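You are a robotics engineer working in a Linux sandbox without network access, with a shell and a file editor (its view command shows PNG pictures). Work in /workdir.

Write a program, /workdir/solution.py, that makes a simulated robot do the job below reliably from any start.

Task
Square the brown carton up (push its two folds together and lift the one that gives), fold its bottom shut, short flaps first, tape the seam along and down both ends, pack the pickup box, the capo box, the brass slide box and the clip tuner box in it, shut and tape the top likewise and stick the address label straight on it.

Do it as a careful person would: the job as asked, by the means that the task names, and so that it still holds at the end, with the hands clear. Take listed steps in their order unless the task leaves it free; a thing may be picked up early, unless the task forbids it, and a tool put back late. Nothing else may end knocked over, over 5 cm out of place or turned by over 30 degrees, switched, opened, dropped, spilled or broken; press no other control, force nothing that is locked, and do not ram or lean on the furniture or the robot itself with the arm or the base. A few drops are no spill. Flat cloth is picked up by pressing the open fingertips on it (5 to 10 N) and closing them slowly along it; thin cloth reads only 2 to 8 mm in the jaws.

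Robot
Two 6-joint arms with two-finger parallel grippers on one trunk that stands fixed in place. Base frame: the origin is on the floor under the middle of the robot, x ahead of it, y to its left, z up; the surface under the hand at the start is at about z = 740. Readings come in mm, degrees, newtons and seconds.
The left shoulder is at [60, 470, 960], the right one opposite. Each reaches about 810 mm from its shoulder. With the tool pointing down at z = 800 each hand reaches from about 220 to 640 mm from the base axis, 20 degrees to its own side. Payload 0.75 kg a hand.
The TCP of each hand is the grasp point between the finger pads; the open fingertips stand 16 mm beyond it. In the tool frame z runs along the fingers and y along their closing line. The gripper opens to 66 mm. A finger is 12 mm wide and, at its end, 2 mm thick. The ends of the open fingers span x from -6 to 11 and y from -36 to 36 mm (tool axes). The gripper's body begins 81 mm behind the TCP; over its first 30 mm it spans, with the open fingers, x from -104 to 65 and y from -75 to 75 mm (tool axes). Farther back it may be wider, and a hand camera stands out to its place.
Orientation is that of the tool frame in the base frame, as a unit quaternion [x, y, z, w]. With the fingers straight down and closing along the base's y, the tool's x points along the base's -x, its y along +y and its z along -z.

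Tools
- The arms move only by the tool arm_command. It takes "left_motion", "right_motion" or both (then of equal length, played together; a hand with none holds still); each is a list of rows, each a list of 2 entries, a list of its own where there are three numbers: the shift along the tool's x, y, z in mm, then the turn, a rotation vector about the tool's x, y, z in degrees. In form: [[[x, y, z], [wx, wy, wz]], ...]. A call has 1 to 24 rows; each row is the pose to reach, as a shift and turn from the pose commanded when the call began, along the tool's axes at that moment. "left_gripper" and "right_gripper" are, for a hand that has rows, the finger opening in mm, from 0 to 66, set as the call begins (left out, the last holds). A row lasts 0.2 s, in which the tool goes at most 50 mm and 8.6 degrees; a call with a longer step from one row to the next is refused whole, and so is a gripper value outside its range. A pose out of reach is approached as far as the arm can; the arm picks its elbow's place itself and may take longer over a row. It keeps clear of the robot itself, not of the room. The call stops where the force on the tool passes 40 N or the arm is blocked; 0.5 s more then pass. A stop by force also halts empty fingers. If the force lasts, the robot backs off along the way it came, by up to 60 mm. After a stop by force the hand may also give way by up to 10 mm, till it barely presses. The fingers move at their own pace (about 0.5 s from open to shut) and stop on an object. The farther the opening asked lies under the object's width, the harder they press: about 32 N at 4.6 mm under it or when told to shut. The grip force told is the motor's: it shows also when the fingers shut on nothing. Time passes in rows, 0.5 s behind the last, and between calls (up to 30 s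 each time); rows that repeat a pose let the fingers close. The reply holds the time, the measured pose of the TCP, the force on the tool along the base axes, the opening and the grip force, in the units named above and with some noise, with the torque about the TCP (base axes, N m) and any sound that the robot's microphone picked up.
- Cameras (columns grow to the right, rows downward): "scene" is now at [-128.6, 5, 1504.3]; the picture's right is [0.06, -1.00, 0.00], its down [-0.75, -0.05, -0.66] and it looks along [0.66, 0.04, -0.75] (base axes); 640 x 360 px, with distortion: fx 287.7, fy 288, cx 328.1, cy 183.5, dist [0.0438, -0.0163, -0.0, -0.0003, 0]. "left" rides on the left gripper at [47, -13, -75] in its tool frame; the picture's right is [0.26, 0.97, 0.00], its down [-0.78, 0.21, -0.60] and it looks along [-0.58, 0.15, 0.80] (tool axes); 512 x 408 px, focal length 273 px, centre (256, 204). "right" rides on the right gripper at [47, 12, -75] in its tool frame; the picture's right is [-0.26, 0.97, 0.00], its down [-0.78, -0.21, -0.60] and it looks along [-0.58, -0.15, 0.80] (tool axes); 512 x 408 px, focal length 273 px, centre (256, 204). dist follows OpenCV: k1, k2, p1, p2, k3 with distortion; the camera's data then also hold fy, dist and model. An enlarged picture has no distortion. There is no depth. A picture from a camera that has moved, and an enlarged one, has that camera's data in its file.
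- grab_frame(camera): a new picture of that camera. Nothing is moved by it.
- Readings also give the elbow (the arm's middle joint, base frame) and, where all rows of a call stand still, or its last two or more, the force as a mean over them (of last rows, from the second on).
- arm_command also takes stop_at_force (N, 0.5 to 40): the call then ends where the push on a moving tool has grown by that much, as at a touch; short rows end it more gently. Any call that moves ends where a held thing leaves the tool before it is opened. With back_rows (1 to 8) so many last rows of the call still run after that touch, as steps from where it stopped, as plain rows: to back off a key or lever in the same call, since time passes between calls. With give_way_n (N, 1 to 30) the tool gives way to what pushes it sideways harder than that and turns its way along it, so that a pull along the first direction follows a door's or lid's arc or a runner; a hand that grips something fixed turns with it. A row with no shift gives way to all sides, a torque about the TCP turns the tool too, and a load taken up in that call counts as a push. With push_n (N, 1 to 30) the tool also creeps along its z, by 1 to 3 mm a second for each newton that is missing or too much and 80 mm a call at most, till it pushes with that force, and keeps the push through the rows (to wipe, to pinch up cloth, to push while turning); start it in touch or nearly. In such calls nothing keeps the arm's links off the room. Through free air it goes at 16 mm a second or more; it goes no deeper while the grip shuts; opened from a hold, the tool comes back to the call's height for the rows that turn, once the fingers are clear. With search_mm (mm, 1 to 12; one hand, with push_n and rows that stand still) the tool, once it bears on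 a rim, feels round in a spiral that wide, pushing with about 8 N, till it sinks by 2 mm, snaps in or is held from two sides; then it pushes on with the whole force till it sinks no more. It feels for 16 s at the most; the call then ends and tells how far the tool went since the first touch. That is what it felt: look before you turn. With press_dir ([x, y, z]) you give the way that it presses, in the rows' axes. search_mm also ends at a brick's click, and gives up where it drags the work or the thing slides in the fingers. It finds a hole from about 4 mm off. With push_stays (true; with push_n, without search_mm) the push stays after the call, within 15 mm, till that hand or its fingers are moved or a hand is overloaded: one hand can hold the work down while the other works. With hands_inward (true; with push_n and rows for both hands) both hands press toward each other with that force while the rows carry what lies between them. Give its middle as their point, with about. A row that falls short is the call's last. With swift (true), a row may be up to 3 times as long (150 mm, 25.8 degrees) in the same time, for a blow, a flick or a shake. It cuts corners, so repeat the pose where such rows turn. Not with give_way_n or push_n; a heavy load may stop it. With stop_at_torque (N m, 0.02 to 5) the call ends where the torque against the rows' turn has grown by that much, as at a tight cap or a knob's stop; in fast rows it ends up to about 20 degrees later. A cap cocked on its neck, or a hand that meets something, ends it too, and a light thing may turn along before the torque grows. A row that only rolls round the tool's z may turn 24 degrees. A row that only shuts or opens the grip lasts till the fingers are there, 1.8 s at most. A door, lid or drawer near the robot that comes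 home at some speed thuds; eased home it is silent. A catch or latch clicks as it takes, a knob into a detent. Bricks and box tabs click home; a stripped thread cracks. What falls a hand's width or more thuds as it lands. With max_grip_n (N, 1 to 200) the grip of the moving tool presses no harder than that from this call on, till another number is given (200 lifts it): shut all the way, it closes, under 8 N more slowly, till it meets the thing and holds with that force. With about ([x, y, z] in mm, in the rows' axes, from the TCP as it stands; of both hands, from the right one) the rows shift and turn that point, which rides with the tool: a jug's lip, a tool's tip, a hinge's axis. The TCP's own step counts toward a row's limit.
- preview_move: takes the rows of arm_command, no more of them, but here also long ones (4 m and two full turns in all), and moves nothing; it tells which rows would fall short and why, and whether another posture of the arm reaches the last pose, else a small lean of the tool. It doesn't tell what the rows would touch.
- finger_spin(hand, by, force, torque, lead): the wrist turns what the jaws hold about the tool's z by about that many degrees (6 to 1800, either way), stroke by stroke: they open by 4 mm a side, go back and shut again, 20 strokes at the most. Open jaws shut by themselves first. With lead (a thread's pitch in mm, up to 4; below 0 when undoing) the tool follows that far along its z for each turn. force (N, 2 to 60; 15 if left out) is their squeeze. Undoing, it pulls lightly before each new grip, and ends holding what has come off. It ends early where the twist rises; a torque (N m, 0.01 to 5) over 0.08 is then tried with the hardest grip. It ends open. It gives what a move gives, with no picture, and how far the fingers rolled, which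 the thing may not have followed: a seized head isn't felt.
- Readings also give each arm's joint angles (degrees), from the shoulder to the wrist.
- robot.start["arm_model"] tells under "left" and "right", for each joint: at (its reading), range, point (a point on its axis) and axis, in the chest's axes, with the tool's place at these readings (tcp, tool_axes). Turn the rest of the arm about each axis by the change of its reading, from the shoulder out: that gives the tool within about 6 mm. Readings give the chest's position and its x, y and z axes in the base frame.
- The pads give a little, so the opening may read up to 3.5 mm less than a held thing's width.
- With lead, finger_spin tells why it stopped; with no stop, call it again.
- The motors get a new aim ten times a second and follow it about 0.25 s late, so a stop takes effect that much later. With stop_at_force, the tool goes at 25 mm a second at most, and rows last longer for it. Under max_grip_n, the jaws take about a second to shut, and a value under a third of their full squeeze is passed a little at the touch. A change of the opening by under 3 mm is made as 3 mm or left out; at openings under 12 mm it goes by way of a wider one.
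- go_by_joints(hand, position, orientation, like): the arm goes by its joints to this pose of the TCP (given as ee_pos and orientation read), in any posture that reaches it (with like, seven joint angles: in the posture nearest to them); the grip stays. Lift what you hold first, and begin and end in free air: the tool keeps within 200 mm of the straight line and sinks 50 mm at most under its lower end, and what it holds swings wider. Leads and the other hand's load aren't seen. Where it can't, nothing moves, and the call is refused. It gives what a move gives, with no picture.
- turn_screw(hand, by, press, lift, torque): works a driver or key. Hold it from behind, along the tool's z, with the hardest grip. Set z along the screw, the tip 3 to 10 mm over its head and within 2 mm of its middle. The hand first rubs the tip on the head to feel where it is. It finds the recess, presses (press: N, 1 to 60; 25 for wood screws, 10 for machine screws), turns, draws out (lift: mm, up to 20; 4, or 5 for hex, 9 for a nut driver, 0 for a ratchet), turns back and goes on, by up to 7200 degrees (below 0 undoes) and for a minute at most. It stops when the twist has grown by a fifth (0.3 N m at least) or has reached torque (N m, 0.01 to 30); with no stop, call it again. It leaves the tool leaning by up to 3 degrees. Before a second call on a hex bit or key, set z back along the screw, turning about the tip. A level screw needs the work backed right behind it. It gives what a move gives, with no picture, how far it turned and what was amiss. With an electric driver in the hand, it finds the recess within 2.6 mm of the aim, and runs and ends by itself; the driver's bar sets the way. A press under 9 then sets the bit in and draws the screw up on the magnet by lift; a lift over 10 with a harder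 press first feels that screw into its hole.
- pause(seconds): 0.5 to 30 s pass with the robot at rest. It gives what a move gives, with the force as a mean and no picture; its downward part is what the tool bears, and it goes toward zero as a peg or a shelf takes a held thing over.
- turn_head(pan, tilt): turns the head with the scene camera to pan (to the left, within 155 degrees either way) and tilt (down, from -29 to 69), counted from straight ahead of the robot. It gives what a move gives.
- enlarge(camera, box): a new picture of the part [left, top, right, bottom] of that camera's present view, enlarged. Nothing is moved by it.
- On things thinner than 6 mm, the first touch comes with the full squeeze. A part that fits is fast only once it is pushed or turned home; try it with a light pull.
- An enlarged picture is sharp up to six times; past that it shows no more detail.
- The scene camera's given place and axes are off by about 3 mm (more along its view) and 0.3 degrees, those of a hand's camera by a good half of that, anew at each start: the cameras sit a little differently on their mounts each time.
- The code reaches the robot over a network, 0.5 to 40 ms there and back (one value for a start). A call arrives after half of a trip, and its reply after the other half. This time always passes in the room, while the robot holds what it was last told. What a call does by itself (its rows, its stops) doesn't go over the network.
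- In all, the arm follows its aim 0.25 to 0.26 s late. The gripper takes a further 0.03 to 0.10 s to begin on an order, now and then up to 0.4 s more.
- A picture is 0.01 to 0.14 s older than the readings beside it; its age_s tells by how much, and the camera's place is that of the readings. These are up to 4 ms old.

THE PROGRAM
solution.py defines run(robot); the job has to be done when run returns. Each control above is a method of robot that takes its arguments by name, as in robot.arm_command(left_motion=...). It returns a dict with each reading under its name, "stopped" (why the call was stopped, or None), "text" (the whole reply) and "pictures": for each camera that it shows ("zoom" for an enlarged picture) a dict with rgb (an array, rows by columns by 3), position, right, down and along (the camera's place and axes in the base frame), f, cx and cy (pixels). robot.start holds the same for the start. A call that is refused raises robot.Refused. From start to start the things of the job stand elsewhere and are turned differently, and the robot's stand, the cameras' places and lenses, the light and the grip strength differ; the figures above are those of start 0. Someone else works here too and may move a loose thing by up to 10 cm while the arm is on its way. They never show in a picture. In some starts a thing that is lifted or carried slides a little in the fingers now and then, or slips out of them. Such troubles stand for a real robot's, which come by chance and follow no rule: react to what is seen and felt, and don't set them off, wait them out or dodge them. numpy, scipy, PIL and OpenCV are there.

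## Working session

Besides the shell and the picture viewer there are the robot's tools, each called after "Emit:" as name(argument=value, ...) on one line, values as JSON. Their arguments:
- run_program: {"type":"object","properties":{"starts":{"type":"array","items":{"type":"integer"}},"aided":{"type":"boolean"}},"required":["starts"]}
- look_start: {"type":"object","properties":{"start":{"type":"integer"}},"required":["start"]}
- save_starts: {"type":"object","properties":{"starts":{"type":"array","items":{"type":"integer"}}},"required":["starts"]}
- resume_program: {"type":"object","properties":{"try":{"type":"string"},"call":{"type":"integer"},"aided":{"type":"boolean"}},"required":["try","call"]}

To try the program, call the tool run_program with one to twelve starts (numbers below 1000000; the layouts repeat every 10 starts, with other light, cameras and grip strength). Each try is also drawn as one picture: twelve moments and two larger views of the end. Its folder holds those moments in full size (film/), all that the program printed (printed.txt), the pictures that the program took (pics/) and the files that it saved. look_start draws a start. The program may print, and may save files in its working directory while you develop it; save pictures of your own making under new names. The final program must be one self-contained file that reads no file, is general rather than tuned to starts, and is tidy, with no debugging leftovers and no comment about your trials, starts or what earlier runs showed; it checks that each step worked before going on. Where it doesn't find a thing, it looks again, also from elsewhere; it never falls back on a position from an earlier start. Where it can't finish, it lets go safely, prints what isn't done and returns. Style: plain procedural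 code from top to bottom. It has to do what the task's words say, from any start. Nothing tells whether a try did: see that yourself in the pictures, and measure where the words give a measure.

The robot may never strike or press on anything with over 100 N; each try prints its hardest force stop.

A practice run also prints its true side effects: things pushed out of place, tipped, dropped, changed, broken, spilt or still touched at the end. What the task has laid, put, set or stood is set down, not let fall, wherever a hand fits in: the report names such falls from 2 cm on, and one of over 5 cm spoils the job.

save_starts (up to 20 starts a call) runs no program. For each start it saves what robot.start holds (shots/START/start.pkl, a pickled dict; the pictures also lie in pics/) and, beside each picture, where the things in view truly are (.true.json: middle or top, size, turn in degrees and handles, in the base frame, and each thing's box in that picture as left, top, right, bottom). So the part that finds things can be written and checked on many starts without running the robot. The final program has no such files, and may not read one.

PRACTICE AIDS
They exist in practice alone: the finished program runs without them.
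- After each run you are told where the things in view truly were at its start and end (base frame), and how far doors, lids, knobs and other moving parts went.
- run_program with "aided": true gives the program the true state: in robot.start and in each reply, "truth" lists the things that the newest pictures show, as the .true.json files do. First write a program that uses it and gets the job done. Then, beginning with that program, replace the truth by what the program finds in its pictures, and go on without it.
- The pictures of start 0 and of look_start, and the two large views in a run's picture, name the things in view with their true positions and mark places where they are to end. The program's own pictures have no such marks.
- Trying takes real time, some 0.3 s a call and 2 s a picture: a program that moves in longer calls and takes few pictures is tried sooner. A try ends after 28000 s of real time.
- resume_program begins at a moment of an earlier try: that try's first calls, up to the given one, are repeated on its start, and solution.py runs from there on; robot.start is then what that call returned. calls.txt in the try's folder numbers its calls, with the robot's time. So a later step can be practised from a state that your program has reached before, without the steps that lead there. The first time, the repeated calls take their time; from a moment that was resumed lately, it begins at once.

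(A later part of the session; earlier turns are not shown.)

Emit:
run_program(starts=[600,601,602,603,604,605,606,607,608,609], aided=false)

```text
start 600: the program ran to its end; ended at 1266 s after 577 calls; force stops 0; side effects: none; picture: runs/138_start600/film.png
truly, at the start (base frame, mm): brown carton middle [452.0, 88.0, 742.0], turned -81.0 degrees; pickup box middle [623.0, 274.0, 758.0], turned -42.0 degrees; brown carton inside top [408.0, 81.0, 828.0], turned -81.0 degrees; capo box middle [549.0, -303.0, 753.0], turned 36.0 degrees; brass slide box middle [365.0, 306.0, 757.0], turned -17.0 degrees; clip tuner box middle [388.0, -270.0, 755.0], turned 7.0 degrees; address label middle [459.0, 448.0, 815.0], turned -105.0 degrees; brown carton back bottom flap middle [385.0, -94.0, 752.0], turned to 0.0 degrees (shut 90.0, open 0.0); brown carton left wall middle [447.0, 123.0, 749.0], turned to 2.0 degrees (shut 90.0, open 0.0); brown carton left bottom flap middle [358.0, 109.0, 749.0], turned to 0.0 degrees (shut 90.0, open 0.0); label feeder middle [484.0, 441.0, 777.0], turned -105.0 degrees; brown carton back wall middle [477.0, -80.0, 752.0], turned to 178.0 degrees (shut 90.0, open 0.0); brown carton left top flap middle [536.0, 136.0, 749.0], turned to 0.0 degrees (shut 90.0, open 0.0); brown carton front bottom flap middle [359.0, 74.0, 742.0], turned to 0.0 degrees (shut 90.0, open 0.0); brown carton front top flap middle [545.0, 102.0, 742.0], turned to 0.0 degrees (shut 90.0, open 0.0); brown carton back top flap middle [570.0, -66.0, 752.0], turned to 0.0 degrees (shut 90.0, open 0.0)
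truly, at the end (base frame, mm): brown carton middle [444.0, 10.0, 792.0], turned -37.0 degrees; brass slide box middle [355.0, -36.0, 790.0], turned 143.0 degrees; address label middle [417.0, -28.0, 845.0], turned -127.0 degrees; label feeder middle [484.0, 441.0, 777.0], turned -105.0 degrees; red tape gun middle [520.0, -433.0, 769.0], turned 11.0 degrees
truly, parts that move: brown carton back bottom flap turns from 90 (shut) to 0 (open) degrees: 0 at the start, -1.5 to 90.3 on the way, 90 at the end; brown carton left wall turns from 90 (shut) to 0 (open) degrees: 2 at the start, 2 to 135 on the way, 89.6 at the end; brown carton left bottom flap turns from 90 (shut) to 0 (open) degrees: 0 at the start, 0 to 120.2 on the way, 89.7 at the end; brown carton back wall turns from 90 (shut) to 0 (open) degrees: 178 at the start, 45 to 178 on the way, 90.4 at the end; brown carton left top flap turns from 90 (shut) to 0 (open) degrees: 0 at the start, 0 to 107.6 on the way, 90 at the end; brown carton front bottom flap turns from 90 (shut) to 0 (open) degrees: 0 at the start, 0 to 90.3 on the way, 90 at the end; brown carton front top flap turns from 90 (shut) to 0 (open) degrees: 0 at the start, -1.7 to 90.3 on the way, 90.3 at the end; brown carton back top flap turns from 90 (shut) to 0 (open) degrees: 0 at the start, -2.4 to 90.3 on the way, 89.9 at the end
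Done: the carton is packed, taped and labelled.

start 601: the program ran to its end; ended at 1786 s after 814 calls; force stops 0; side effects: none; picture: runs/138_start601/film.png
truly, at the start (base frame, mm): brown carton middle [394.0, 128.0, 742.0], turned -119.0 degrees; pickup box middle [364.0, 333.0, 758.0], turned -177.0 degrees; brown carton inside top [355.0, 149.0, 828.0], turned -119.0 degrees; capo box middle [449.0, -220.0, 753.0], turned 6.0 degrees; brass slide box middle [233.0, 295.0, 757.0], turned -11.0 degrees; clip tuner box middle [233.0, -230.0, 755.0], turned -13.0 degrees; address label middle [399.0, 472.0, 815.0], turned -66.0 degrees; brown carton back wall middle [313.0, -21.0, 752.0], turned to 178.0 degrees (shut 90.0, open 0.0); brown carton back top flap middle [395.0, -66.0, 752.0], turned to 0.0 degrees (shut 90.0, open 0.0); brown carton back bottom flap middle [231.0, 23.0, 752.0], turned to 0.0 degrees (shut 90.0, open 0.0); label feeder middle [423.0, 483.0, 777.0], turned -66.0 degrees; brown carton front top flap middle [477.0, 83.0, 742.0], turned to 0.0 degrees (shut 90.0, open 0.0); brown carton left wall middle [411.0, 159.0, 749.0], turned to 2.0 degrees (shut 90.0, open 0.0); brown carton left top flap middle [490.0, 116.0, 749.0], turned to 0.0 degrees (shut 90.0, open 0.0); brown carton left bottom flap middle [332.0, 202.0, 749.0], turned to 0.0 degrees (shut 90.0, open 0.0); brown carton front bottom flap middle [312.0, 173.0, 742.0], turned to 0.0 degrees (shut 90.0, open 0.0)
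truly, at the end (base frame, mm): brass slide box middle [442.0, -90.0, 790.0], turned 147.0 degrees; address label middle [399.0, 472.0, 815.0], turned -66.0 degrees; label feeder middle [423.0, 483.0, 777.0], turned -66.0 degrees; red tape gun middle [414.0, -394.0, 769.0], turned -9.0 degrees
truly, parts that move: brown carton back wall turns from 90 (shut) to 0 (open) degrees: 178 at the start, 45 to 178 on the way, 90.4 at the end; brown carton back top flap turns from 90 (shut) to 0 (open) degrees: 0 at the start, -2.1 to 90.3 on the way, 90.2 at the end; brown carton back bottom flap turns from 90 (shut) to 0 (open) degrees: 0 at the start, -1.5 to 90.3 on the way, 90 at the end; brown carton front top flap turns from 90 (shut) to 0 (open) degrees: 0 at the start, -3.4 to 90.3 on the way, 90.3 at the end; brown carton left wall turns from 90 (shut) to 0 (open) degrees: 2 at the start, 2 to 135 on the way, 89.6 at the end; brown carton left top flap turns from 90 (shut) to 0 (open) degrees: 0 at the start, 0 to 106.2 on the way, 90 at the end; brown carton left bottom flap turns from 90 (shut) to 0 (open) degrees: 0 at the start, 0 to 122.1 on the way, 89.7 at the end; brown carton front bottom flap turns from 90 (shut) to 0 (open) degrees: 0 at the start, 0 to 90.3 on the way, 90 at the end
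Trouble in the step 'shut and tape its top': there is no free way for the right hand.
Trouble in the step 'shut and tape its top': there is no free way for the right hand.
Trouble in the step 'shut and tape its top': there is no free way for the right hand.
Trouble in the step 'shut and tape its top': there is no free way for the right hand.
Not done: shut and tape its top; lay the label on it; press the label down.

start 602: the program ran to its end; ended at 1309 s after 613 calls; force stops 0; side effects: none; picture: runs/138_start602/film.png
truly, at the start (base frame, mm): brown carton middle [420.0, 72.0, 742.0], turned -101.0 degrees; pickup box middle [352.0, 341.0, 758.0], turned -57.0 degrees; brown carton inside top [377.0, 80.0, 828.0], turned -101.0 degrees; capo box middle [453.0, -356.0, 753.0], turned -169.0 degrees; brass slide box middle [680.0, 151.0, 757.0], turned -177.0 degrees; clip tuner box middle [350.0, -269.0, 755.0], turned -77.0 degrees; address label middle [565.0, 333.0, 815.0], turned -66.0 degrees; brown carton back wall middle [389.0, -95.0, 752.0], turned to 178.0 degrees (shut 90.0, open 0.0); brown carton back bottom flap middle [297.0, -78.0, 752.0], turned to 0.0 degrees (shut 90.0, open 0.0); brown carton left bottom flap middle [338.0, 123.0, 749.0], turned to 0.0 degrees (shut 90.0, open 0.0); brown carton left wall middle [427.0, 106.0, 749.0], turned to 2.0 degrees (shut 90.0, open 0.0); brown carton front bottom flap middle [328.0, 89.0, 742.0], turned to 0.0 degrees (shut 90.0, open 0.0); brown carton back top flap middle [482.0, -113.0, 752.0], turned to 0.0 degrees (shut 90.0, open 0.0); brown carton left top flap middle [515.0, 90.0, 749.0], turned to 0.0 degrees (shut 90.0, open 0.0); label feeder middle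 [589.0, 344.0, 777.0], turned -66.0 degrees; brown carton front top flap middle [513.0, 54.0, 742.0], turned to 0.0 degrees (shut 90.0, open 0.0)
truly, at the end (base frame, mm): brown carton middle [457.0, 14.0, 792.0], turned -36.0 degrees; brass slide box middle [446.0, -81.0, 790.0], turned 146.0 degrees; address label middle [431.0, -24.0, 845.0], turned -127.0 degrees; red tape gun middle [543.0, -490.0, 769.0], turned -1.0 degrees
truly, parts that move: brown carton back wall turns from 90 (shut) to 0 (open) degrees: 178 at the start, 45 to 178 on the way, 90.5 at the end; brown carton back bottom flap turns from 90 (shut) to 0 (open) degrees: 0 at the start, -2.1 to 90.3 on the way, 90 at the end; brown carton left bottom flap turns from 90 (shut) to 0 (open) degrees: 0 at the start, 0 to 120.9 on the way, 89.7 at the end; brown carton left wall turns from 90 (shut) to 0 (open) degrees: 2 at the start, 2 to 135 on the way, 89.5 at the end; brown carton front bottom flap turns from 90 (shut) to 0 (open) degrees: 0 at the start, 0 to 90.3 on the way, 90 at the end; brown carton back top flap turns from 90 (shut) to 0 (open) degrees: 0 at the start, -2.5 to 90.3 on the way, 90 at the end; brown carton left top flap turns from 90 (shut) to 0 (open) degrees: 0 at the start, 0 to 106.7 on the way, 90 at the end; brown carton front top flap turns from 90 (shut) to 0 (open) degrees: 0 at the start, -2.6 to 90.3 on the way, 90.2 at the end
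Done: the carton is packed, taped and labelled.

start 603: the program ran to its end; ended at 1342 s after 645 calls; force stops 0; side effects: none; picture: runs/138_start603/film.png
truly, at the start (base frame, mm): pickup box middle [465.0, 320.0, 758.0], turned -2.0 degrees; brown carton inside top [395.0, 135.0, 828.0], turned -90.0 degrees; capo box middle [465.0, -218.0, 753.0], turned 2.0 degrees; brass slide box middle [353.0, 358.0, 757.0], turned -42.0 degrees; clip tuner box middle [340.0, -225.0, 755.0], turned 4.0 degrees; address label middle [475.0, 440.0, 815.0], turned -90.0 degrees; brown carton back bottom flap middle [346.0, -35.0, 752.0], turned to 0.0 degrees (shut 90.0, open 0.0); brown carton back wall middle [440.0, -35.0, 752.0], turned to 178.0 degrees (shut 90.0, open 0.0); brown carton back top flap middle [534.0, -35.0, 752.0], turned to 0.0 degrees (shut 90.0, open 0.0); brown carton front bottom flap middle [346.0, 135.0, 742.0], turned to 0.0 degrees (shut 90.0, open 0.0); brown carton left bottom flap middle [350.0, 170.0, 749.0], turned to 0.0 degrees (shut 90.0, open 0.0); brown carton left wall middle [440.0, 170.0, 749.0], turned to 2.0 degrees (shut 90.0, open 0.0); brown carton front top flap middle [534.0, 135.0, 742.0], turned to 0.0 degrees (shut 90.0, open 0.0); brown carton left top flap middle [530.0, 170.0, 749.0], turned to 0.0 degrees (shut 90.0, open 0.0); label feeder middle [501.0, 440.0, 777.0], turned -90.0 degrees; red tape gun middle [464.0, -356.0, 769.0], turned 10.0 degrees
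truly, at the end (base frame, mm): brown carton middle [453.0, 12.0, 792.0], turned -36.0 degrees; brass slide box middle [366.0, -37.0, 800.0], turned -36.0 degrees; address label middle [429.0, -25.0, 845.0], turned -126.0 degrees; label feeder middle [501.0, 440.0, 777.0], turned -90.0 degrees; red tape gun middle [474.0, -353.0, 769.0], turned 8.0 degrees
truly, parts that move: brown carton back bottom flap turns from 90 (shut) to 0 (open) degrees: 0 at the start, -1.5 to 90.3 on the way, 90 at the end; brown carton back wall turns from 90 (shut) to 0 (open) degrees: 178 at the start, 45 to 178 on the way, 90.4 at the end; brown carton back top flap turns from 90 (shut) to 0 (open) degrees: 0 at the start, -1.2 to 90.3 on the way, 89.9 at the end; brown carton front bottom flap turns from 90 (shut) to 0 (open) degrees: 0 at the start, 0 to 90.3 on the way, 90 at the end; brown carton left bottom flap turns from 90 (shut) to 0 (open) degrees: 0 at the start, 0 to 119.5 on the way, 89.7 at the end; brown carton left wall turns from 90 (shut) to 0 (open) degrees: 2 at the start, 2 to 135 on the way, 89.6 at the end; brown carton front top flap turns from 90 (shut) to 0 (open) degrees: 0 at the start, -1.6 to 90.3 on the way, 90.3 at the end; brown carton left top flap turns from 90 (shut) to 0 (open) degrees: 0 at the start, 0 to 103.9 on the way, 90 at the end
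Done: the carton is packed, taped and labelled.

start 604: the program ran to its end; ended at 1287 s after 597 calls; force stops 0; side effects: none; picture: runs/138_start604/film.png
truly, at the start (base frame, mm): brown carton middle [371.0, 101.0, 742.0], turned -91.0 degrees; pickup box middle [402.0, 328.0, 758.0], turned -13.0 degrees; brown carton inside top [326.0, 102.0, 828.0], turned -91.0 degrees; capo box middle [461.0, -228.0, 753.0], turned 4.0 degrees; brass slide box middle [346.0, 428.0, 757.0], turned 152.0 degrees; clip tuner box middle [343.0, -226.0, 755.0], turned 158.0 degrees; address label middle [558.0, 421.0, 815.0], turned -121.0 degrees; brown carton back bottom flap middle [274.0, -67.0, 752.0], turned to 0.0 degrees (shut 90.0, open 0.0); brown carton back wall middle [368.0, -68.0, 752.0], turned to 178.0 degrees (shut 90.0, open 0.0); brown carton front bottom flap middle [277.0, 103.0, 742.0], turned to 0.0 degrees (shut 90.0, open 0.0); brown carton left bottom flap middle [281.0, 138.0, 749.0], turned to 0.0 degrees (shut 90.0, open 0.0); brown carton left wall middle [371.0, 137.0, 749.0], turned to 2.0 degrees (shut 90.0, open 0.0); brown carton back top flap middle [461.0, -70.0, 752.0], turned to 0.0 degrees (shut 90.0, open 0.0); brown carton front top flap middle [465.0, 100.0, 742.0], turned to 0.0 degrees (shut 90.0, open 0.0); brown carton left top flap middle [461.0, 135.0, 749.0], turned to 0.0 degrees (shut 90.0, open 0.0); label feeder middle [581.0, 408.0, 777.0], turned -121.0 degrees
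truly, at the end (base frame, mm): brown carton middle [449.0, 12.0, 792.0], turned -37.0 degrees; brass slide box middle [436.0, -91.0, 790.0], turned 144.0 degrees; address label middle [425.0, -25.0, 845.0], turned -127.0 degrees; red tape gun middle [509.0, -392.0, 769.0], turned 21.0 degrees
truly, parts that move: brown carton back bottom flap turns from 90 (shut) to 0 (open) degrees: 0 at the start, -1.5 to 90.3 on the way, 90 at the end; brown carton back wall turns from 90 (shut) to 0 (open) degrees: 178 at the start, 45 to 178 on the way, 90.6 at the end; brown carton front bottom flap turns from 90 (shut) to 0 (open) degrees: 0 at the start, 0 to 90.3 on the way, 90 at the end; brown carton left bottom flap turns from 90 (shut) to 0 (open) degrees: 0 at the start, 0 to 120.9 on the way, 89.7 at the end; brown carton left wall turns from 90 (shut) to 0 (open) degrees: 2 at the start, 2 to 135 on the way, 89.4 at the end; brown carton back top flap turns from 90 (shut) to 0 (open) degrees: 0 at the start, -1.5 to 90.3 on the way, 89.9 at the end; brown carton front top flap turns from 90 (shut) to 0 (open) degrees: 0 at the start, -1.8 to 90.3 on the way, 90.2 at the end; brown carton left top flap turns from 90 (shut) to 0 (open) degrees: 0 at the start, 0 to 106.6 on the way, 89.9 at the end
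Done: the carton is packed, taped and labelled.

start 605: the program ran to its end; ended at 1375 s after 649 calls; force stops 0; side effects: none; picture: runs/138_start605/film.png
truly, at the start (base frame, mm): pickup box middle [515.0, 320.0, 758.0], turned -2.0 degrees; brown carton inside top [445.0, 135.0, 828.0], turned -90.0 degrees; capo box middle [515.0, -218.0, 753.0], turned 2.0 degrees; brass slide box middle [379.0, 356.0, 757.0], turned -10.0 degrees; clip tuner box middle [390.0, -225.0, 755.0], turned 4.0 degrees; address label middle [525.0, 440.0, 815.0], turned -90.0 degrees; brown carton back bottom flap middle [396.0, -35.0, 752.0], turned to 0.0 degrees (shut 90.0, open 0.0); brown carton back wall middle [490.0, -35.0, 752.0], turned to 178.0 degrees (shut 90.0, open 0.0); brown carton front bottom flap middle [396.0, 135.0, 742.0], turned to 0.0 degrees (shut 90.0, open 0.0); brown carton left bottom flap middle [400.0, 170.0, 749.0], turned to 0.0 degrees (shut 90.0, open 0.0); brown carton back top flap middle [584.0, -35.0, 752.0], turned to 0.0 degrees (shut 90.0, open 0.0); brown carton left wall middle [490.0, 170.0, 749.0], turned to 2.0 degrees (shut 90.0, open 0.0); brown carton front top flap middle [584.0, 135.0, 742.0], turned to 0.0 degrees (shut 90.0, open 0.0); brown carton left top flap middle [580.0, 170.0, 749.0], turned to 0.0 degrees (shut 90.0, open 0.0); label feeder middle [551.0, 440.0, 777.0], turned -90.0 degrees; red tape gun middle [514.0, -356.0, 769.0], turned 10.0 degrees
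truly, at the end (base frame, mm): brown carton middle [447.0, 12.0, 792.0], turned -37.0 degrees; brass slide box middle [438.0, -91.0, 790.0], turned 143.0 degrees; address label middle [423.0, -27.0, 846.0], turned -127.0 degrees; label feeder middle [551.0, 440.0, 777.0], turned -90.0 degrees
truly, parts that move: brown carton back bottom flap turns from 90 (shut) to 0 (open) degrees: 0 at the start, -2 to 90.3 on the way, 90 at the end; brown carton back wall turns from 90 (shut) to 0 (open) degrees: 178 at the start, 45 to 178 on the way, 90.4 at the end; brown carton front bottom flap turns from 90 (shut) to 0 (open) degrees: 0 at the start, 0 to 90.3 on the way, 90 at the end; brown carton left bottom flap turns from 90 (shut) to 0 (open) degrees: 0 at the start, 0 to 120.2 on the way, 89.7 at the end; brown carton back top flap turns from 90 (shut) to 0 (open) degrees: 0 at the start, -2 to 90.3 on the way, 89.9 at the end; brown carton left wall turns from 90 (shut) to 0 (open) degrees: 2 at the start, 2 to 135 on the way, 89.6 at the end; brown carton front top flap turns from 90 (shut) to 0 (open) degrees: 0 at the start, -1.5 to 90.3 on the way, 90.2 at the end; brown carton left top flap turns from 90 (shut) to 0 (open) degrees: 0 at the start, 0 to 104.9 on the way, 90 at the end
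Done: the carton is packed, taped and labelled.

start 606: the program ran to its end; ended at 1351 s after 642 calls; force stops 0; side effects: none; picture: runs/138_start606/film.png
truly, at the start (base frame, mm): brown carton middle [476.0, 103.0, 742.0], turned -96.0 degrees; pickup box middle [508.0, 316.0, 758.0], turned 31.0 degrees; brown carton inside top [432.0, 107.0, 828.0], turned -96.0 degrees; capo box middle [403.0, -223.0, 753.0], turned -11.0 degrees; brass slide box middle [394.0, 286.0, 757.0], turned -25.0 degrees; clip tuner box middle [306.0, -239.0, 755.0], turned -98.0 degrees; address label middle [440.0, 471.0, 815.0], turned -74.0 degrees; label feeder middle [465.0, 478.0, 777.0], turned -74.0 degrees; brown carton left bottom flap middle [390.0, 147.0, 749.0], turned to 0.0 degrees (shut 90.0, open 0.0); brown carton back bottom flap middle [366.0, -57.0, 752.0], turned to 0.0 degrees (shut 90.0, open 0.0); brown carton left wall middle [480.0, 138.0, 749.0], turned to 2.0 degrees (shut 90.0, open 0.0); brown carton front bottom flap middle [383.0, 112.0, 742.0], turned to 0.0 degrees (shut 90.0, open 0.0); brown carton back wall middle [459.0, -66.0, 752.0], turned to 178.0 degrees (shut 90.0, open 0.0); brown carton left top flap middle [569.0, 129.0, 749.0], turned to 0.0 degrees (shut 90.0, open 0.0); brown carton front top flap middle [569.0, 93.0, 742.0], turned to 0.0 degrees (shut 90.0, open 0.0); brown carton back top flap middle [552.0, -76.0, 752.0], turned to 0.0 degrees (shut 90.0, open 0.0)
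truly, at the end (base frame, mm): brown carton middle [445.0, 8.0, 792.0], turned -36.0 degrees; brass slide box middle [430.0, -94.0, 764.0], turned -37.0 degrees; clip tuner box middle [429.0, -89.0, 796.0], turned -37.0 degrees; address label middle [422.0, -30.0, 846.0], turned -127.0 degrees; label feeder middle [465.0, 478.0, 777.0], turned -74.0 degrees
truly, parts that move: brown carton left bottom flap turns from 90 (shut) to 0 (open) degrees: 0 at the start, 0 to 119.1 on the way, 89.7 at the end; brown carton back bottom flap turns from 90 (shut) to 0 (open) degrees: 0 at the start, -2.1 to 90.3 on the way, 90 at the end; brown carton left wall turns from 90 (shut) to 0 (open) degrees: 2 at the start, 2 to 135 on the way, 89.6 at the end; brown carton front bottom flap turns from 90 (shut) to 0 (open) degrees: 0 at the start, 0 to 90.3 on the way, 90 at the end; brown carton back wall turns from 90 (shut) to 0 (open) degrees: 178 at the start, 45 to 178 on the way, 90.4 at the end; brown carton left top flap turns from 90 (shut) to 0 (open) degrees: 0 at the start, 0 to 104.3 on the way, 89.9 at the end; brown carton front top flap turns from 90 (shut) to 0 (open) degrees: 0 at the start, -1.5 to 90.3 on the way, 90.2 at the end; brown carton back top flap turns from 90 (shut) to 0 (open) degrees: 0 at the start, -3.3 to 90.3 on the way, 89.9 at the end
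Done: the carton is packed, taped and labelled.

start 607: the program ran to its end; ended at 1409 s after 696 calls; force stops 0; side effects: none; picture: runs/138_start607/film.png
truly, at the start (base frame, mm): brown carton middle [390.0, 135.0, 742.0], turned -90.0 degrees; pickup box middle [314.0, 406.0, 758.0], turned -5.0 degrees; brown carton inside top [345.0, 135.0, 828.0], turned -90.0 degrees; capo box middle [415.0, -218.0, 753.0], turned 2.0 degrees; brass slide box middle [384.0, 296.0, 757.0], turned 150.0 degrees; clip tuner box middle [290.0, -225.0, 755.0], turned 4.0 degrees; address label middle [425.0, 440.0, 815.0], turned -90.0 degrees; label feeder middle [451.0, 440.0, 777.0], turned -90.0 degrees; brown carton back wall middle [390.0, -35.0, 752.0], turned to 178.0 degrees (shut 90.0, open 0.0); brown carton back bottom flap middle [296.0, -35.0, 752.0], turned to 0.0 degrees (shut 90.0, open 0.0); brown carton back top flap middle [484.0, -35.0, 752.0], turned to 0.0 degrees (shut 90.0, open 0.0); brown carton front bottom flap middle [296.0, 135.0, 742.0], turned to 0.0 degrees (shut 90.0, open 0.0); brown carton left wall middle [390.0, 170.0, 749.0], turned to 2.0 degrees (shut 90.0, open 0.0); brown carton left bottom flap middle [300.0, 170.0, 749.0], turned to 0.0 degrees (shut 90.0, open 0.0); brown carton front top flap middle [484.0, 135.0, 742.0], turned to 0.0 degrees (shut 90.0, open 0.0); brown carton left top flap middle [480.0, 170.0, 749.0], turned to 0.0 degrees (shut 90.0, open 0.0)
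truly, at the end (base frame, mm): brown carton middle [445.0, 13.0, 792.0], turned -37.0 degrees; brass slide box middle [430.0, -88.0, 790.0], turned -37.0 degrees; address label middle [422.0, -26.0, 845.0], turned -127.0 degrees; label feeder middle [451.0, 440.0, 777.0], turned -90.0 degrees; red tape gun middle [438.0, -352.0, 769.0], turned 9.0 degrees
truly, parts that move: brown carton back wall turns from 90 (shut) to 0 (open) degrees: 178 at the start, 45 to 178 on the way, 90.5 at the end; brown carton back bottom flap turns from 90 (shut) to 0 (open) degrees: 0 at the start, -1.5 to 90.3 on the way, 90 at the end; brown carton back top flap turns from 90 (shut) to 0 (open) degrees: 0 at the start, -2.3 to 90.3 on the way, 90 at the end; brown carton front bottom flap turns from 90 (shut) to 0 (open) degrees: 0 at the start, 0 to 90.3 on the way, 90 at the end; brown carton left wall turns from 90 (shut) to 0 (open) degrees: 2 at the start, 2 to 135 on the way, 89.5 at the end; brown carton left bottom flap turns from 90 (shut) to 0 (open) degrees: 0 at the start, 0 to 119.8 on the way, 89.7 at the end; brown carton front top flap turns from 90 (shut) to 0 (open) degrees: 0 at the start, -2.3 to 90.3 on the way, 90.2 at the end; brown carton left top flap turns from 90 (shut) to 0 (open) degrees: 0 at the start, 0 to 106.7 on the way, 90 at the end
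Done: the carton is packed, taped and labelled.

start 608: the program ran to its end; ended at 1500 s after 736 calls; force stops 0; side effects: none; picture: runs/138_start608/film.png
truly, at the start (base frame, mm): brown carton middle [340.0, 135.0, 742.0], turned -90.0 degrees; pickup box middle [365.0, 320.0, 758.0], turned -2.0 degrees; brown carton inside top [295.0, 135.0, 828.0], turned -90.0 degrees; capo box middle [365.0, -218.0, 753.0], turned 2.0 degrees; brass slide box middle [241.0, 356.0, 757.0], turned -155.0 degrees; clip tuner box middle [240.0, -225.0, 755.0], turned 4.0 degrees; address label middle [375.0, 440.0, 815.0], turned -90.0 degrees; brown carton back bottom flap middle [246.0, -35.0, 752.0], turned to 0.0 degrees (shut 90.0, open 0.0); brown carton back wall middle [340.0, -35.0, 752.0], turned to 178.0 degrees (shut 90.0, open 0.0); brown carton front bottom flap middle [246.0, 135.0, 742.0], turned to 0.0 degrees (shut 90.0, open 0.0); brown carton back top flap middle [434.0, -35.0, 752.0], turned to 0.0 degrees (shut 90.0, open 0.0); brown carton left bottom flap middle [250.0, 170.0, 749.0], turned to 0.0 degrees (shut 90.0, open 0.0); brown carton left wall middle [340.0, 170.0, 749.0], turned to 2.0 degrees (shut 90.0, open 0.0); brown carton front top flap middle [434.0, 135.0, 742.0], turned to 0.0 degrees (shut 90.0, open 0.0); label feeder middle [401.0, 440.0, 777.0], turned -90.0 degrees; brown carton left top flap middle [430.0, 170.0, 749.0], turned to 0.0 degrees (shut 90.0, open 0.0)
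truly, at the end (base frame, mm): brown carton middle [446.0, 10.0, 792.0], turned -37.0 degrees; brass slide box middle [358.0, -37.0, 800.0], turned 143.0 degrees; address label middle [424.0, -34.0, 845.0], turned -128.0 degrees; label feeder middle [401.0, 440.0, 777.0], turned -90.0 degrees; red tape gun middle [359.0, -355.0, 769.0], turned 8.0 degrees
truly, parts that move: brown carton back bottom flap turns from 90 (shut) to 0 (open) degrees: 0 at the start, -1.7 to 90.3 on the way, 90 at the end; brown carton back wall turns from 90 (shut) to 0 (open) degrees: 178 at the start, 45 to 178 on the way, 90.3 at the end; brown carton front bottom flap turns from 90 (shut) to 0 (open) degrees: 0 at the start, 0 to 90.3 on the way, 90 at the end; brown carton back top flap turns from 90 (shut) to 0 (open) degrees: 0 at the start, -2.3 to 90.3 on the way, 90 at the end; brown carton left bottom flap turns from 90 (shut) to 0 (open) degrees: 0 at the start, 0 to 119.8 on the way, 89.7 at the end; brown carton left wall turns from 90 (shut) to 0 (open) degrees: 2 at the start, 2 to 135 on the way, 89.7 at the end; brown carton front top flap turns from 90 (shut) to 0 (open) degrees: 0 at the start, -1.7 to 90.3 on the way, 90.2 at the end; brown carton left top flap turns from 90 (shut) to 0 (open) degrees: 0 at the start, 0 to 103.9 on the way, 90 at the end
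Done: the carton is packed, taped and labelled.

start 609: the program ran to its end; ended at 1364 s after 660 calls; force stops 0; side effects: none; picture: runs/138_start609/film.png
truly, at the start (base frame, mm): brown carton middle [427.0, 97.0, 742.0], turned -91.0 degrees; pickup box middle [424.0, 334.0, 758.0], turned 10.0 degrees; brown carton inside top [382.0, 97.0, 828.0], turned -91.0 degrees; capo box middle [505.0, -228.0, 753.0], turned 5.0 degrees; brass slide box middle [318.0, 352.0, 757.0], turned 159.0 degrees; clip tuner box middle [310.0, -243.0, 755.0], turned -8.0 degrees; address label middle [582.0, 398.0, 815.0], turned -91.0 degrees; brown carton back bottom flap middle [331.0, -72.0, 752.0], turned to 0.0 degrees (shut 90.0, open 0.0); brown carton back wall middle [425.0, -73.0, 752.0], turned to 178.0 degrees (shut 90.0, open 0.0); brown carton left wall middle [427.0, 132.0, 749.0], turned to 2.0 degrees (shut 90.0, open 0.0); brown carton left bottom flap middle [337.0, 133.0, 749.0], turned to 0.0 degrees (shut 90.0, open 0.0); brown carton back top flap middle [519.0, -74.0, 752.0], turned to 0.0 degrees (shut 90.0, open 0.0); brown carton left top flap middle [517.0, 131.0, 749.0], turned to 0.0 degrees (shut 90.0, open 0.0); brown carton front bottom flap middle [333.0, 98.0, 742.0], turned to 0.0 degrees (shut 90.0, open 0.0); label feeder middle [608.0, 397.0, 777.0], turned -91.0 degrees; brown carton front top flap middle [520.0, 96.0, 742.0], turned to 0.0 degrees (shut 90.0, open 0.0)
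truly, at the end (base frame, mm): brown carton middle [451.0, 11.0, 792.0], turned -38.0 degrees; brass slide box middle [437.0, -88.0, 790.0], turned -38.0 degrees; address label middle [427.0, -27.0, 846.0], turned -128.0 degrees
truly, parts that move: brown carton back bottom flap turns from 90 (shut) to 0 (open) degrees: 0 at the start, -1.8 to 90.3 on the way, 90 at the end; brown carton back wall turns from 90 (shut) to 0 (open) degrees: 178 at the start, 45 to 178 on the way, 90.4 at the end; brown carton left wall turns from 90 (shut) to 0 (open) degrees: 2 at the start, 2 to 135 on the way, 89.6 at the end; brown carton left bottom flap turns from 90 (shut) to 0 (open) degrees: 0 at the start, 0 to 120.1 on the way, 89.7 at the end; brown carton back top flap turns from 90 (shut) to 0 (open) degrees: 0 at the start, -1.6 to 90.3 on the way, 89.9 at the end; brown carton left top flap turns from 90 (shut) to 0 (open) degrees: 0 at the start, 0 to 105.7 on the way, 89.9 at the end; brown carton front bottom flap turns from 90 (shut) to 0 (open) degrees: 0 at the start, 0 to 90.3 on the way, 90 at the end; brown carton front top flap turns from 90 (shut) to 0 (open) degrees: 0 at the start, -1.9 to 90.3 on the way, 90.2 at the end
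Trouble in the step 'pack the boxes': the left arm was stopped on its way: stopped in row 1 (left hand): the held thing left the tool; the commanded pose is now the measured one.
Done: the carton is packed, taped and labelled.
```

View /workdir/runs/138_start601/film.png

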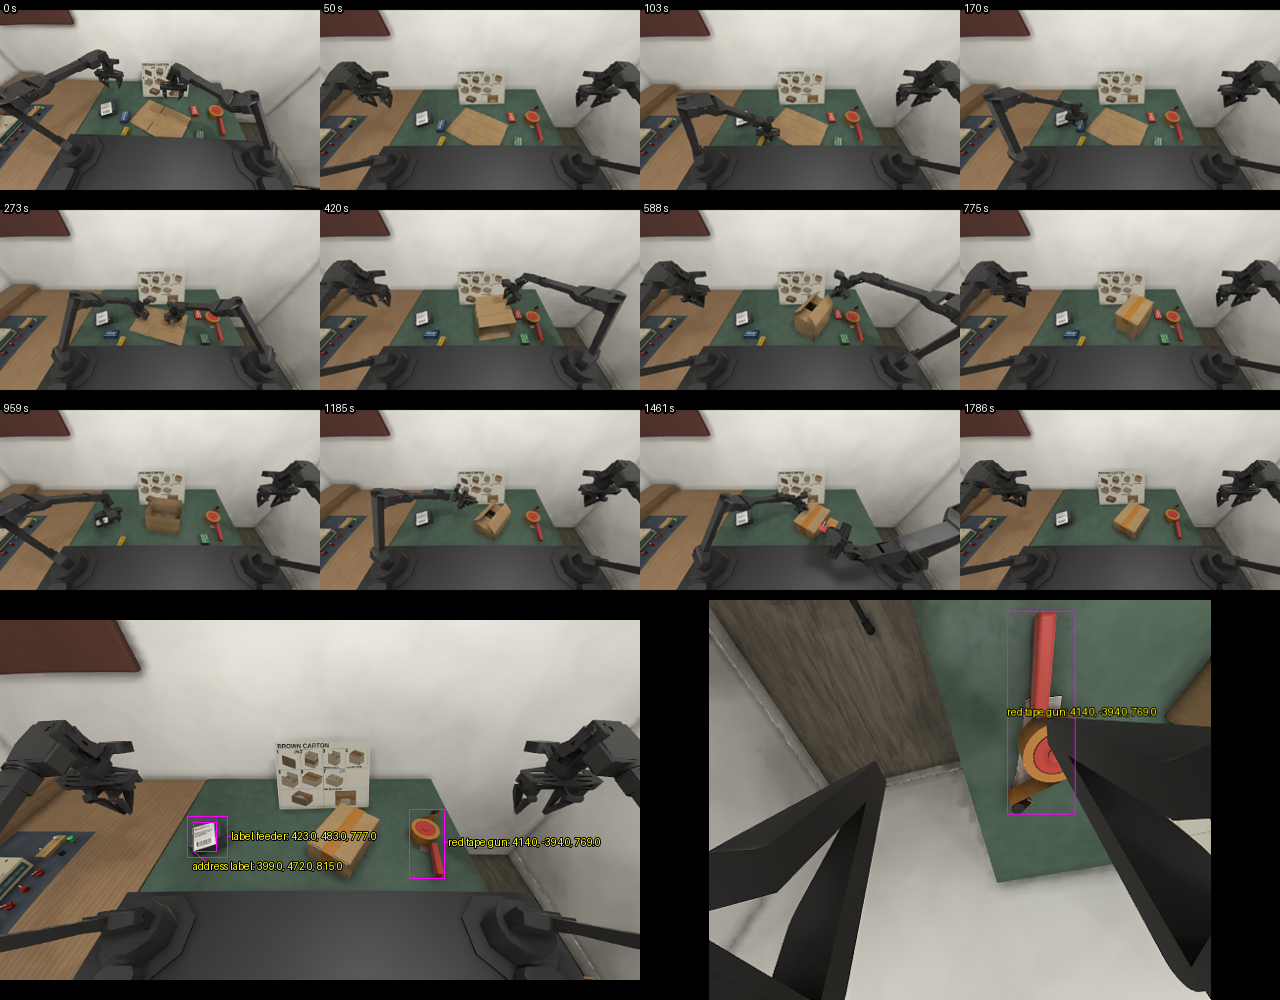

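```bash
cd /workdir && ls runs/138_start601 runs/138_start601/film; ls runs/138_start601/pics | tail -60 | tr '\n' ' '; echo; sed -n '480,640p' runs/138_start601/calls.txt | cut -c1-170 | head -150
```

```text
runs/138_start601:
calls.txt
film
film.png
pics
printed.txt
solution.py

runs/138_start601/film:
00_0s.png
01_50s.png
02_103s.png
03_170s.png
04_273s.png
05_420s.png
06_588s.png
07_775s.png
08_959s.png
09_1185s.png
10_1461s.png
11_1786s.png
655_zoom.json 655_zoom.png 658_zoom.json 658_zoom.png 669_zoom.json 669_zoom.png 671_zoom.json 671_zoom.png 676_zoom.json 676_zoom.png 699_zoom.json 699_zoom.png 706_zoom.json 706_zoom.png 713_zoom.json 713_zoom.png 714_zoom.json 714_zoom.png 718_zoom.json 718_zoom.png 728_zoom.json 728_zoom.png 730_zoom.json 730_zoom.png 735_zoom.json 735_zoom.png 758_zoom.json 758_zoom.png 765_zoom.json 765_zoom.png 772_zoom.json 772_zoom.png 773_zoom.json 773_zoom.png 776_zoom.json 776_zoom.png 787_zoom.json 787_zoom.png 789_zoom.json 789_zoom.png 794_zoom.json 794_zoom.png 817_zoom.json 817_zoom.png 824_zoom.json 824_zoom.png 831_zoom.json 831_zoom.png 832_zoom.json 832_zoom.png 835_zoom.json 835_zoom.png 845_zoom.json 845_zoom.png 847_zoom.json 847_zoom.png 853_zoom.json 853_zoom.png 875_zoom.json 875_zoom.png 
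480 962.6 s pause
481 962.7 s grab_frame
482 963.6 s arm_command
483 964.7 s pause
484 964.7 s grab_frame
485 966.1 s arm_command
486 967.2 s arm_command
487 968.8 s arm_command
488 970.3 s arm_command
489 976.0 s arm_command
490 979.6 s arm_command
491 980.9 s arm_command
492 982.2 s arm_command
493 983.6 s arm_command
494 984.9 s arm_command
495 985.6 s arm_command
496 986.4 s arm_command
497 987.1 s arm_command
498 988.6 s arm_command
499 991.7 s arm_command
500 996.4 s arm_command
501 997.2 s arm_command
502 997.2 s enlarge
503 997.2 s enlarge
504 997.4 s enlarge
505 1003.7 s arm_command
506 1005.6 s arm_command
507 1006.4 s arm_command
508 1007.4 s pause
509 1007.4 s grab_frame
510 1008.4 s arm_command
511 1009.4 s pause
512 1009.4 s grab_frame
513 1010.8 s arm_command
514 1012.0 s arm_command
515 1013.5 s arm_command
516 1015.0 s arm_command
517 1020.6 s arm_command
518 1024.0 s arm_command
519 1025.4 s arm_command
520 1026.7 s arm_command
521 1028.0 s arm_command
522 1029.2 s arm_command
523 1029.9 s arm_command
524 1030.6 s arm_command
525 1031.4 s arm_command
526 1032.7 s arm_command
527 1035.7 s arm_command
528 1036.4 s arm_command
529 1041.3 s arm_command
530 1041.4 s enlarge
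531 1048.4 s arm_command
532 1050.1 s arm_command
533 1051.7 s arm_command
534 1057.0 s arm_command
535 1058.1 s arm_command
536 1059.7 s arm_command
537 1060.8 s arm_command
538 1066.2 s arm_command
539 1067.5 s arm_command
540 1068.2 s arm_command
541 1068.3 s enlarge
542 1074.1 s arm_command
543 1076.1 s arm_command
544 1081.4 s arm_command
545 1082.5 s arm_command
546 1084.9 s arm_command
547 1085.6 s arm_command
548 1089.0 s arm_command
549 1089.0 s enlarge
550 1094.3 s arm_command
551 1096.3 s arm_command
552 1101.6 s arm_command
553 1102.8 s arm_command
554 1105.1 s arm_command
555 1105.8 s arm_command
556 1110.0 s arm_command
557 1110.0 s enlarge
558 1117.0 s arm_command
559 1120.0 s arm_command
560 1125.3 s arm_command
561 1129.7 s arm_command
562 1133.8 s arm_command
563 1137.0 s arm_command
564 1142.4 s arm_command
565 1146.3 s arm_command
566 1148.1 s arm_command
567 1153.2 s arm_command
568 1158.6 s arm_command
569 1160.9 s arm_command
570 1161.0 s enlarge
571 1167.7 s arm_command
572 1170.2 s arm_command
573 1174.4 s arm_command
574 1179.7 s arm_command
575 1183.7 s arm_command
576 1185.4 s arm_command
577 1190.8 s arm_command
578 1192.9 s arm_command
579 1193.6 s arm_command
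580 1193.7 s enlarge
581 1199.7 s arm_command
582 1205.0 s arm_command
583 1209.8 s arm_command
584 1214.3 s arm_command
585 1216.2 s arm_command
586 1221.2 s arm_command
587 1221.2 s enlarge
588 1221.5 s enlarge
589 1224.2 s arm_command
590 1224.2 s enlarge
591 1226.6 s arm_command
592 1228.1 s arm_command
593 1229.6 s arm_command
594 1231.2 s arm_command
595 1232.3 s arm_command
596 1234.8 s arm_command
597 1234.9 s enlarge
598 1240.3 s arm_command
599 1244.1 s arm_command
600 1244.1 s enlarge
601 1247.0 s arm_command
602 1248.7 s arm_command
603 1250.3 s arm_command
604 1255.3 s arm_command
605 1257.4 s arm_command
606 1259.6 s arm_command
607 1261.7 s arm_command
608 1263.9 s arm_command
609 1265.4 s arm_command
610 1265.4 s enlarge
611 1266.4 s arm_command
612 1266.4 s enlarge
613 1269.4 s arm_command
614 1270.7 s arm_command
615 1276.1 s arm_command
616 1278.2 s arm_command
617 1278.3 s enlarge
618 1280.4 s arm_command
619 1282.7 s arm_command
620 1287.6 s arm_command
621 1291.9 s arm_command
622 1296.1 s arm_command
623 1301.4 s arm_command
624 1303.7 s arm_command
625 1305.5 s arm_command
626 1306.8 s arm_command
627 1309.4 s arm_command
628 1311.9 s arm_command
629 1315.8 s arm_command
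```

```bash
cd /workdir && cat src/70_tape.py
```

```text
# ---------------------------------------------------------------- taping

GUN_GRIP = pose((-177, 33.6, 1), pointing(180, -35))
# From postures like this one the wrist can roll the gun the short way round to the carton.
AT_GUN = vec(0, 20, 130, -90, 0, -90)
GUN_PARTS = ("roll", "handle", "roller")
ROLLER = 12.0
NOSE = np.vstack([drum(0, 0, ROLLER, -24, 24), prism(vec([-11, -6], [-9, -5], [-57, 85], [-59, 84]), -24, 24)])
END = LENGTH / 2 + 3
WALL, OVER, TAPE_DOWN = END + ROLLER, ROLLER + 1.5, 55.0


def gun_way(gun, held):
    """Tool poses that come down behind the tape roll to the lying gun, turned a little if the wrist needs that."""
    tool = gun @ held
    ways = [[pose(tool[:3, 3] + UP * z - gun[:3, 0] * back, turn(UP, yaw) @ tool[:3, :3] @ turn(Y, z / 6))
             for z, back in ((70, 10), (35, 11), (0, 0))] for yaw in sorted(range(-14, 15), key=abs)]
    return max(ways, key=lambda way: min(path_joints("right", way, AT_GUN)[1], 4))


def gun_hand_points(gun):
    return np.vstack([place(tool, hand_points(66)) for tool in gun_way(gun, GUN_GRIP)])


def gun_spot(gun):
    """Where the hand can take the gun: where it lies, or drawn away from the robot's stand as far as need be."""
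    points, along = gun_hand_points(gun), gun[:3, 0]
    draw = next((far for far in range(0, 150, 5) if clearance(points + along * far, [S.blocks["stand"]]) > 7), 0)
    return shifted(gun, along * (draw + 6)) if draw else gun


def slide_gun(goal):
    """Take the lying gun by the top of its handle and slide it to the goal."""
    way = [between(S.gun, goal, share) for share in np.linspace(0, 1, 5)]
    fixed = [item for name, item in S.blocks.items() if name not in (*GUN_PARTS, *BOXES)]
    grips = [pose((along, 33.6, 16), pointing(yaw, pitch))
             for along in (-192, -230, -270) for pitch in (8, -8, 25, -25, 40, -40) for yaw in (0, 180)]
    held = max(grips, key=lambda held: min(6, *(room_to_lower("right", gun @ held, 60, 66, fixed) for gun in way)))
    travel("right", shifted(S.gun @ held, UP * 60), 66)
    view = look(place(S.gun, ROLL_AT), 520)
    bare = cv2.mean(colours(view)["table"].astype(np.float32), outline(view, place(S.gun, np.vstack([ROLL, HANDLE]))))
    if bare[0] < 0.15 and not move(right=S.gun @ held, step=8, hold=1):
        S.gun_home = S.gun if S.gun_home is None else S.gun_home
        grip("right", 0)
        move(right=[shifted(gun @ held, UP * 2) for gun in way[1:]], step=6, swing=2, hold=1)
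        grip("right", 66)
    nudge("right", UP * 60)
    park("right")


def see_gun():
    gun = seek(find_gun, S.gun[:3, 3])
    need(gun is not None, "the tape gun was not found")
    note_gun(gun)
    return gun


def gun_still_there():
    again = find_gun(look(place(S.gun, ROLL_AT), 520))
    return again is not None and np.linalg.norm(place(again, ROLL_AT) - place(S.gun, ROLL_AT)) < 8


def holds_gun():
    return 15 < gap_of("right") < 27


def hold_gun(held):
    """Note how the gun sits in the right hand."""
    S.gun_grip = held
    S.held["right"] = place(inverse(held), np.vstack([ROLL[:16, 0], ROLL[:16, 3], HANDLE[:4, 0], [0 * X]]))
    S.load["right"], S.contact["right"] = (5.5, place(inverse(held), (-120, 48, 0))), inverse(held)[:3, 3]


def take_gun():
    """Grip the gun and lift it. If it has slipped and lies elsewhere, slide it back first."""
    for _ in range(6):
        gun = see_gun()
        spot = gun_spot(gun if S.gun_home is None else S.gun_home)
        if gun_spot(gun) is not gun or apart(gun, spot) > 30 or turned(gun, spot) > 15:
            slide_gun(spot)
            continue
        way = gun_way(gun, GUN_GRIP)
        travel("right", joints_for("right", way[0], AT_GUN), 66)
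        if gun_still_there():
            S.gun_home = gun if S.gun_home is None else S.gun_home
            stopped = move(right=way[1:], step=8, hold=1)
            grip("right", 66 if stopped else 0)
            if holds_gun():
                for part in GUN_PARTS:
                    del S.blocks[part]
                S.gun = None
                hold_gun(GUN_GRIP)
                S.busy.add("right")
                return move(right=way[1], step=8)
            grip("right", 66)
            move(right=way[1::-1])
        park("right")
    raise Failed("the tape gun could not be gripped")


def raise_gun(goal):
    """Turn the gun upright on its way to the goal, low over the table so that it cannot fall far."""
    start, end = gun_pose() @ pose(ROLL_AT), goal @ inverse(S.gun_grip) @ pose(ROLL_AT)
    for share in (0.2, 0.4, 0.6, 0.8, 1):
        need(holds_gun(), "the tape gun slipped out of the fingers")
        x, y, _ = between(start, end, share ** 3)[:3, 3]
        yaw = bearing(start[:, 1]) - 90 + share * wrap(bearing(end[:, 1]) - bearing(start[:, 1]))
        tool = flat_pose(x, y, yaw) @ pose(0, turn(Y, 90 * share)) @ pose(-ROLL_AT) @ S.gun_grip
        postures = (joints_for("right", shifted(tool, UP * z)) for z in range(80, 300, 15))
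        free = (joints for joints in postures if joint_margin("right", joints) > 3 and room_for("right", [joints]) > 26)
        travel("right", next(free, goal), pace=0.7)
    travel("right", goal, pace=0.7)


def gun_in_hand(view, tool):
    """How the gun sits in the fingers, in which it may have tipped and slid; None if it is not seen there."""
    masks = colours(view)
    parts = [(np.vstack([ROLL, NOSE]), evidence(masks, "orange", "red") + 1.3 * masks["brown"] - masks["white"]),
             (HANDLE, evidence(masks, "red") - masks["white"])]

    def held(values):
        return GUN_GRIP @ pose(values[:3], turn(values[3:]))

    def merit(values):
        fit = sum(covered(view, place(tool @ inverse(held(values)), faces), weights) for faces, weights in parts)
        return fit - np.sum((values / (2, 0.3, 2, 0.3, 4, 0.3)) ** 2)

    guesses = [vec(x, 0, z, 0, tip, 0) for tip in range(-24, 25, 6) for x in (-10, 0, 10) for z in (-10, 0, 10)]
    values = climb(merit, max(guesses, key=merit), vec(4, 1, 4, 1, 3, 1), 3)[0]
    pixels = outline(view, place(tool @ inverse(held(values)), ROLL))
    return held(values) if cv2.mean(parts[0][1], pixels)[0] > 0.35 else None


def put_gun_back():
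    spot = gun_spot(S.gun_home)
    way = gun_way(spot, pose(S.gun_grip[:3, 3] * (1, 1, 0), GUN_GRIP[:3, :3]))
    travel("right", joints_for("right", way[0], AT_GUN), pace=0.6)
    move(right=[way[1], shifted(way[2], UP * 12)], step=6)
    S.load["right"] = (0.0, TIP)
    move(right=way[2], step=3, hold=1)
    grip("right", 66)
    empty_hand("right")
    move(right=way[1::-1])
    note_gun(spot)
    S.busy.discard("right")
    park("right")
    if apart(see_gun(), S.gun_home) > 18:
        slide_gun(S.gun_home)
        see_gun()
    S.gun_home = None


def roller_at(top, along, height, lean, force=np.zeros(3)):
    """A waypoint with the gun's roller over the seam's line and its handle leaning toward the near end."""
    nose = X * sin(lean) - UP * cos(lean)
    return at(top, pose((along, 0, height), np.column_stack([nose, np.cross(-Y, nose), -Y])) @ S.gun_grip, force)


def beside_tape(aside, height):
    """The left fingers where they press on the carton once the gun has passed."""
    return tip_at(vec(35, 55 + aside, 6 + height), pointing(-48, 48))


def roll(top, *stations, brace=None, step=6):
    """Take the roller through stations; the left hand, if it braces the carton, pushes so hard along the seam."""
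    holding = None if brace is None else (aim("left"), top[:3, 0] * brace - UP * 17)
    return move(left=holding, right=[roller_at(top, *station) for station in stations], step=step, swing=3, hold=1)


def roller_place(top):
    return place(inverse(top), gun_pose()[:3, 3])


def start_tape(rim, force):
    """Roll the tape's end up the far wall and onto the seam. The push may slide the carton, so it is looked at anew."""
    top = see_carton(rim, [SHUT])[0]
    roll(top, (WALL + 25, -35, -15), (WALL + 4, -TAPE_DOWN, -15), brace=0, step=12)
    roll(top, (WALL, -TAPE_DOWN, -15, -X * force), brace=force - 4.5)
    roll(top, (WALL, 0, -10, -X * force), (WALL - 4, OVER + 2, 0, -X * 4), (END - 16, OVER + 4, 15), brace=3)
    for inset in (16, 28, 40):
        top = see_carton(rim, [SHUT])[0]
        roll(top, (END - inset, OVER + 3, 18), (END - inset, OVER, 20, -UP * 12), brace=0)
        if roller_place(top)[2] > 3:
            roll(top, (70, OVER, 22, -UP * 12))
            return top
        roll(top, (WALL, OVER, 15), (END, OVER + 8, 15))
    raise Failed("the roller could not be brought onto the seam")


def end_tape(top, force):
    """Roll the tape along the seam and down the near wall, and cut it there."""
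    lifted = shifted(aim("left"), UP * 35 - top[:3, 0] * 20)
    move(left=[lifted, top @ tip_at(vec(-60, 140, 45), pointing(-10, 30)), top @ beside_tape(80, 35)], step=20)
    roll(top, (-50, OVER, 28, -UP * 12), step=8)
    move(left=[top @ beside_tape(0, 25), top @ beside_tape(0, 6), at(top, beside_tape(0, 0), -UP * 17)], step=10,
         grips={"left": 0}, hold=1)
    roll(top, (8 - END, OVER, 32, -UP * 12), (-END, OVER, 48, -UP * 8), (-WALL, 0, 58, -UP * 2))
    for beyond in (4, 10, 16, 22):
        roll(top, (-WALL - beyond, -14, 62))
        if roller_place(top)[2] < -5:
            break
    roll(top, (-WALL, -14, 62, X * force), brace=4.5 - force)
    roll(top, (-WALL, 7 - TAPE_DOWN, 62, X * force), step=4)
    S.heard = ""
    for lean in (45, 35, 27, 20):
        if "snap" not in S.heard:
            roll(top, (-WALL, 7 - TAPE_DOWN, lean, X * 5))
    clear = roller_at(top, -WALL - 35, 7 - TAPE_DOWN, 35)[0]
    move(right=[shifted(clear, top[:3, :3] @ shift) for shift in vec([0, 0, 0], [0, -70, 55], [70, -170, 65])], step=15)
    nudge("left", UP * 70)
    S.busy.discard("left")


def tape_seam(rim, force):
    top = see_carton(rim, [SHUT])[0]
    take_gun()
    raise_gun(roller_at(top, END + 55, 40, 5)[0])
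    held = gun_in_hand(look(place(top, (END + 40, 0, 170)), 400), actual("right"))
    need(holds_gun() and held is not None, "the tape gun slipped out of the fingers")
    hold_gun(held)
    move(right=roller_at(top, END + 45, 20, 0))
    end_tape(start_tape(rim, force), force)
    put_gun_back()
    park("left")


def under_tape(view, top, end=0):
    """The share of the seam that is under tape, or that of the upper part of the far (1) or near (-1) wall."""
    strip = cuboid(vec(0, 12, 28), END * end, 0, -33) if end else cuboid(vec(LENGTH - 10, 12, 0), low=3)
    return cv2.mean(colours(view)["orange"].astype(np.float32), outline(view, place(top, strip)))[0]


def is_taped(rim):
    """Whether the tape shows along the seam and down both ends. The far end is looked at from the right hand."""
    top, angles = see_carton(rim)
    view = look(top[:3, 3], 360)
    if angles.min() < 80 or min(under_tape(view, top), under_tape(view, top, -1)) < 0.9:
        return False
    eye, wall = place(top, [(END + 110, -150, 50), (END, 0, -25)])
    postures = [joints_for("right", pose(eye, axes(wall - eye, -UP) @ turn(UP, spin)) @ inverse(S.mount["right"]))
                for spin in range(0, 360, 30)]
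    postures = [joints for joints in postures if joint_margin("right", joints) > 5]
    travel("right", max(postures, key=lambda joints: room_for("right", [joints])), 66)
    share = under_tape(hand_look("right"), top, 1)
    park("right")
    return share > 0.8


def seal(rim):
    """Shut the flaps that are uppermost and tape them, if need be once more and harder."""
    for force in (7.5, 9, 10):
        shut_flaps(rim)
        tape_seam(rim, force)
        if is_taped(rim):
            return
    raise Failed("the tape did not stick all along the seam and down both ends")
```

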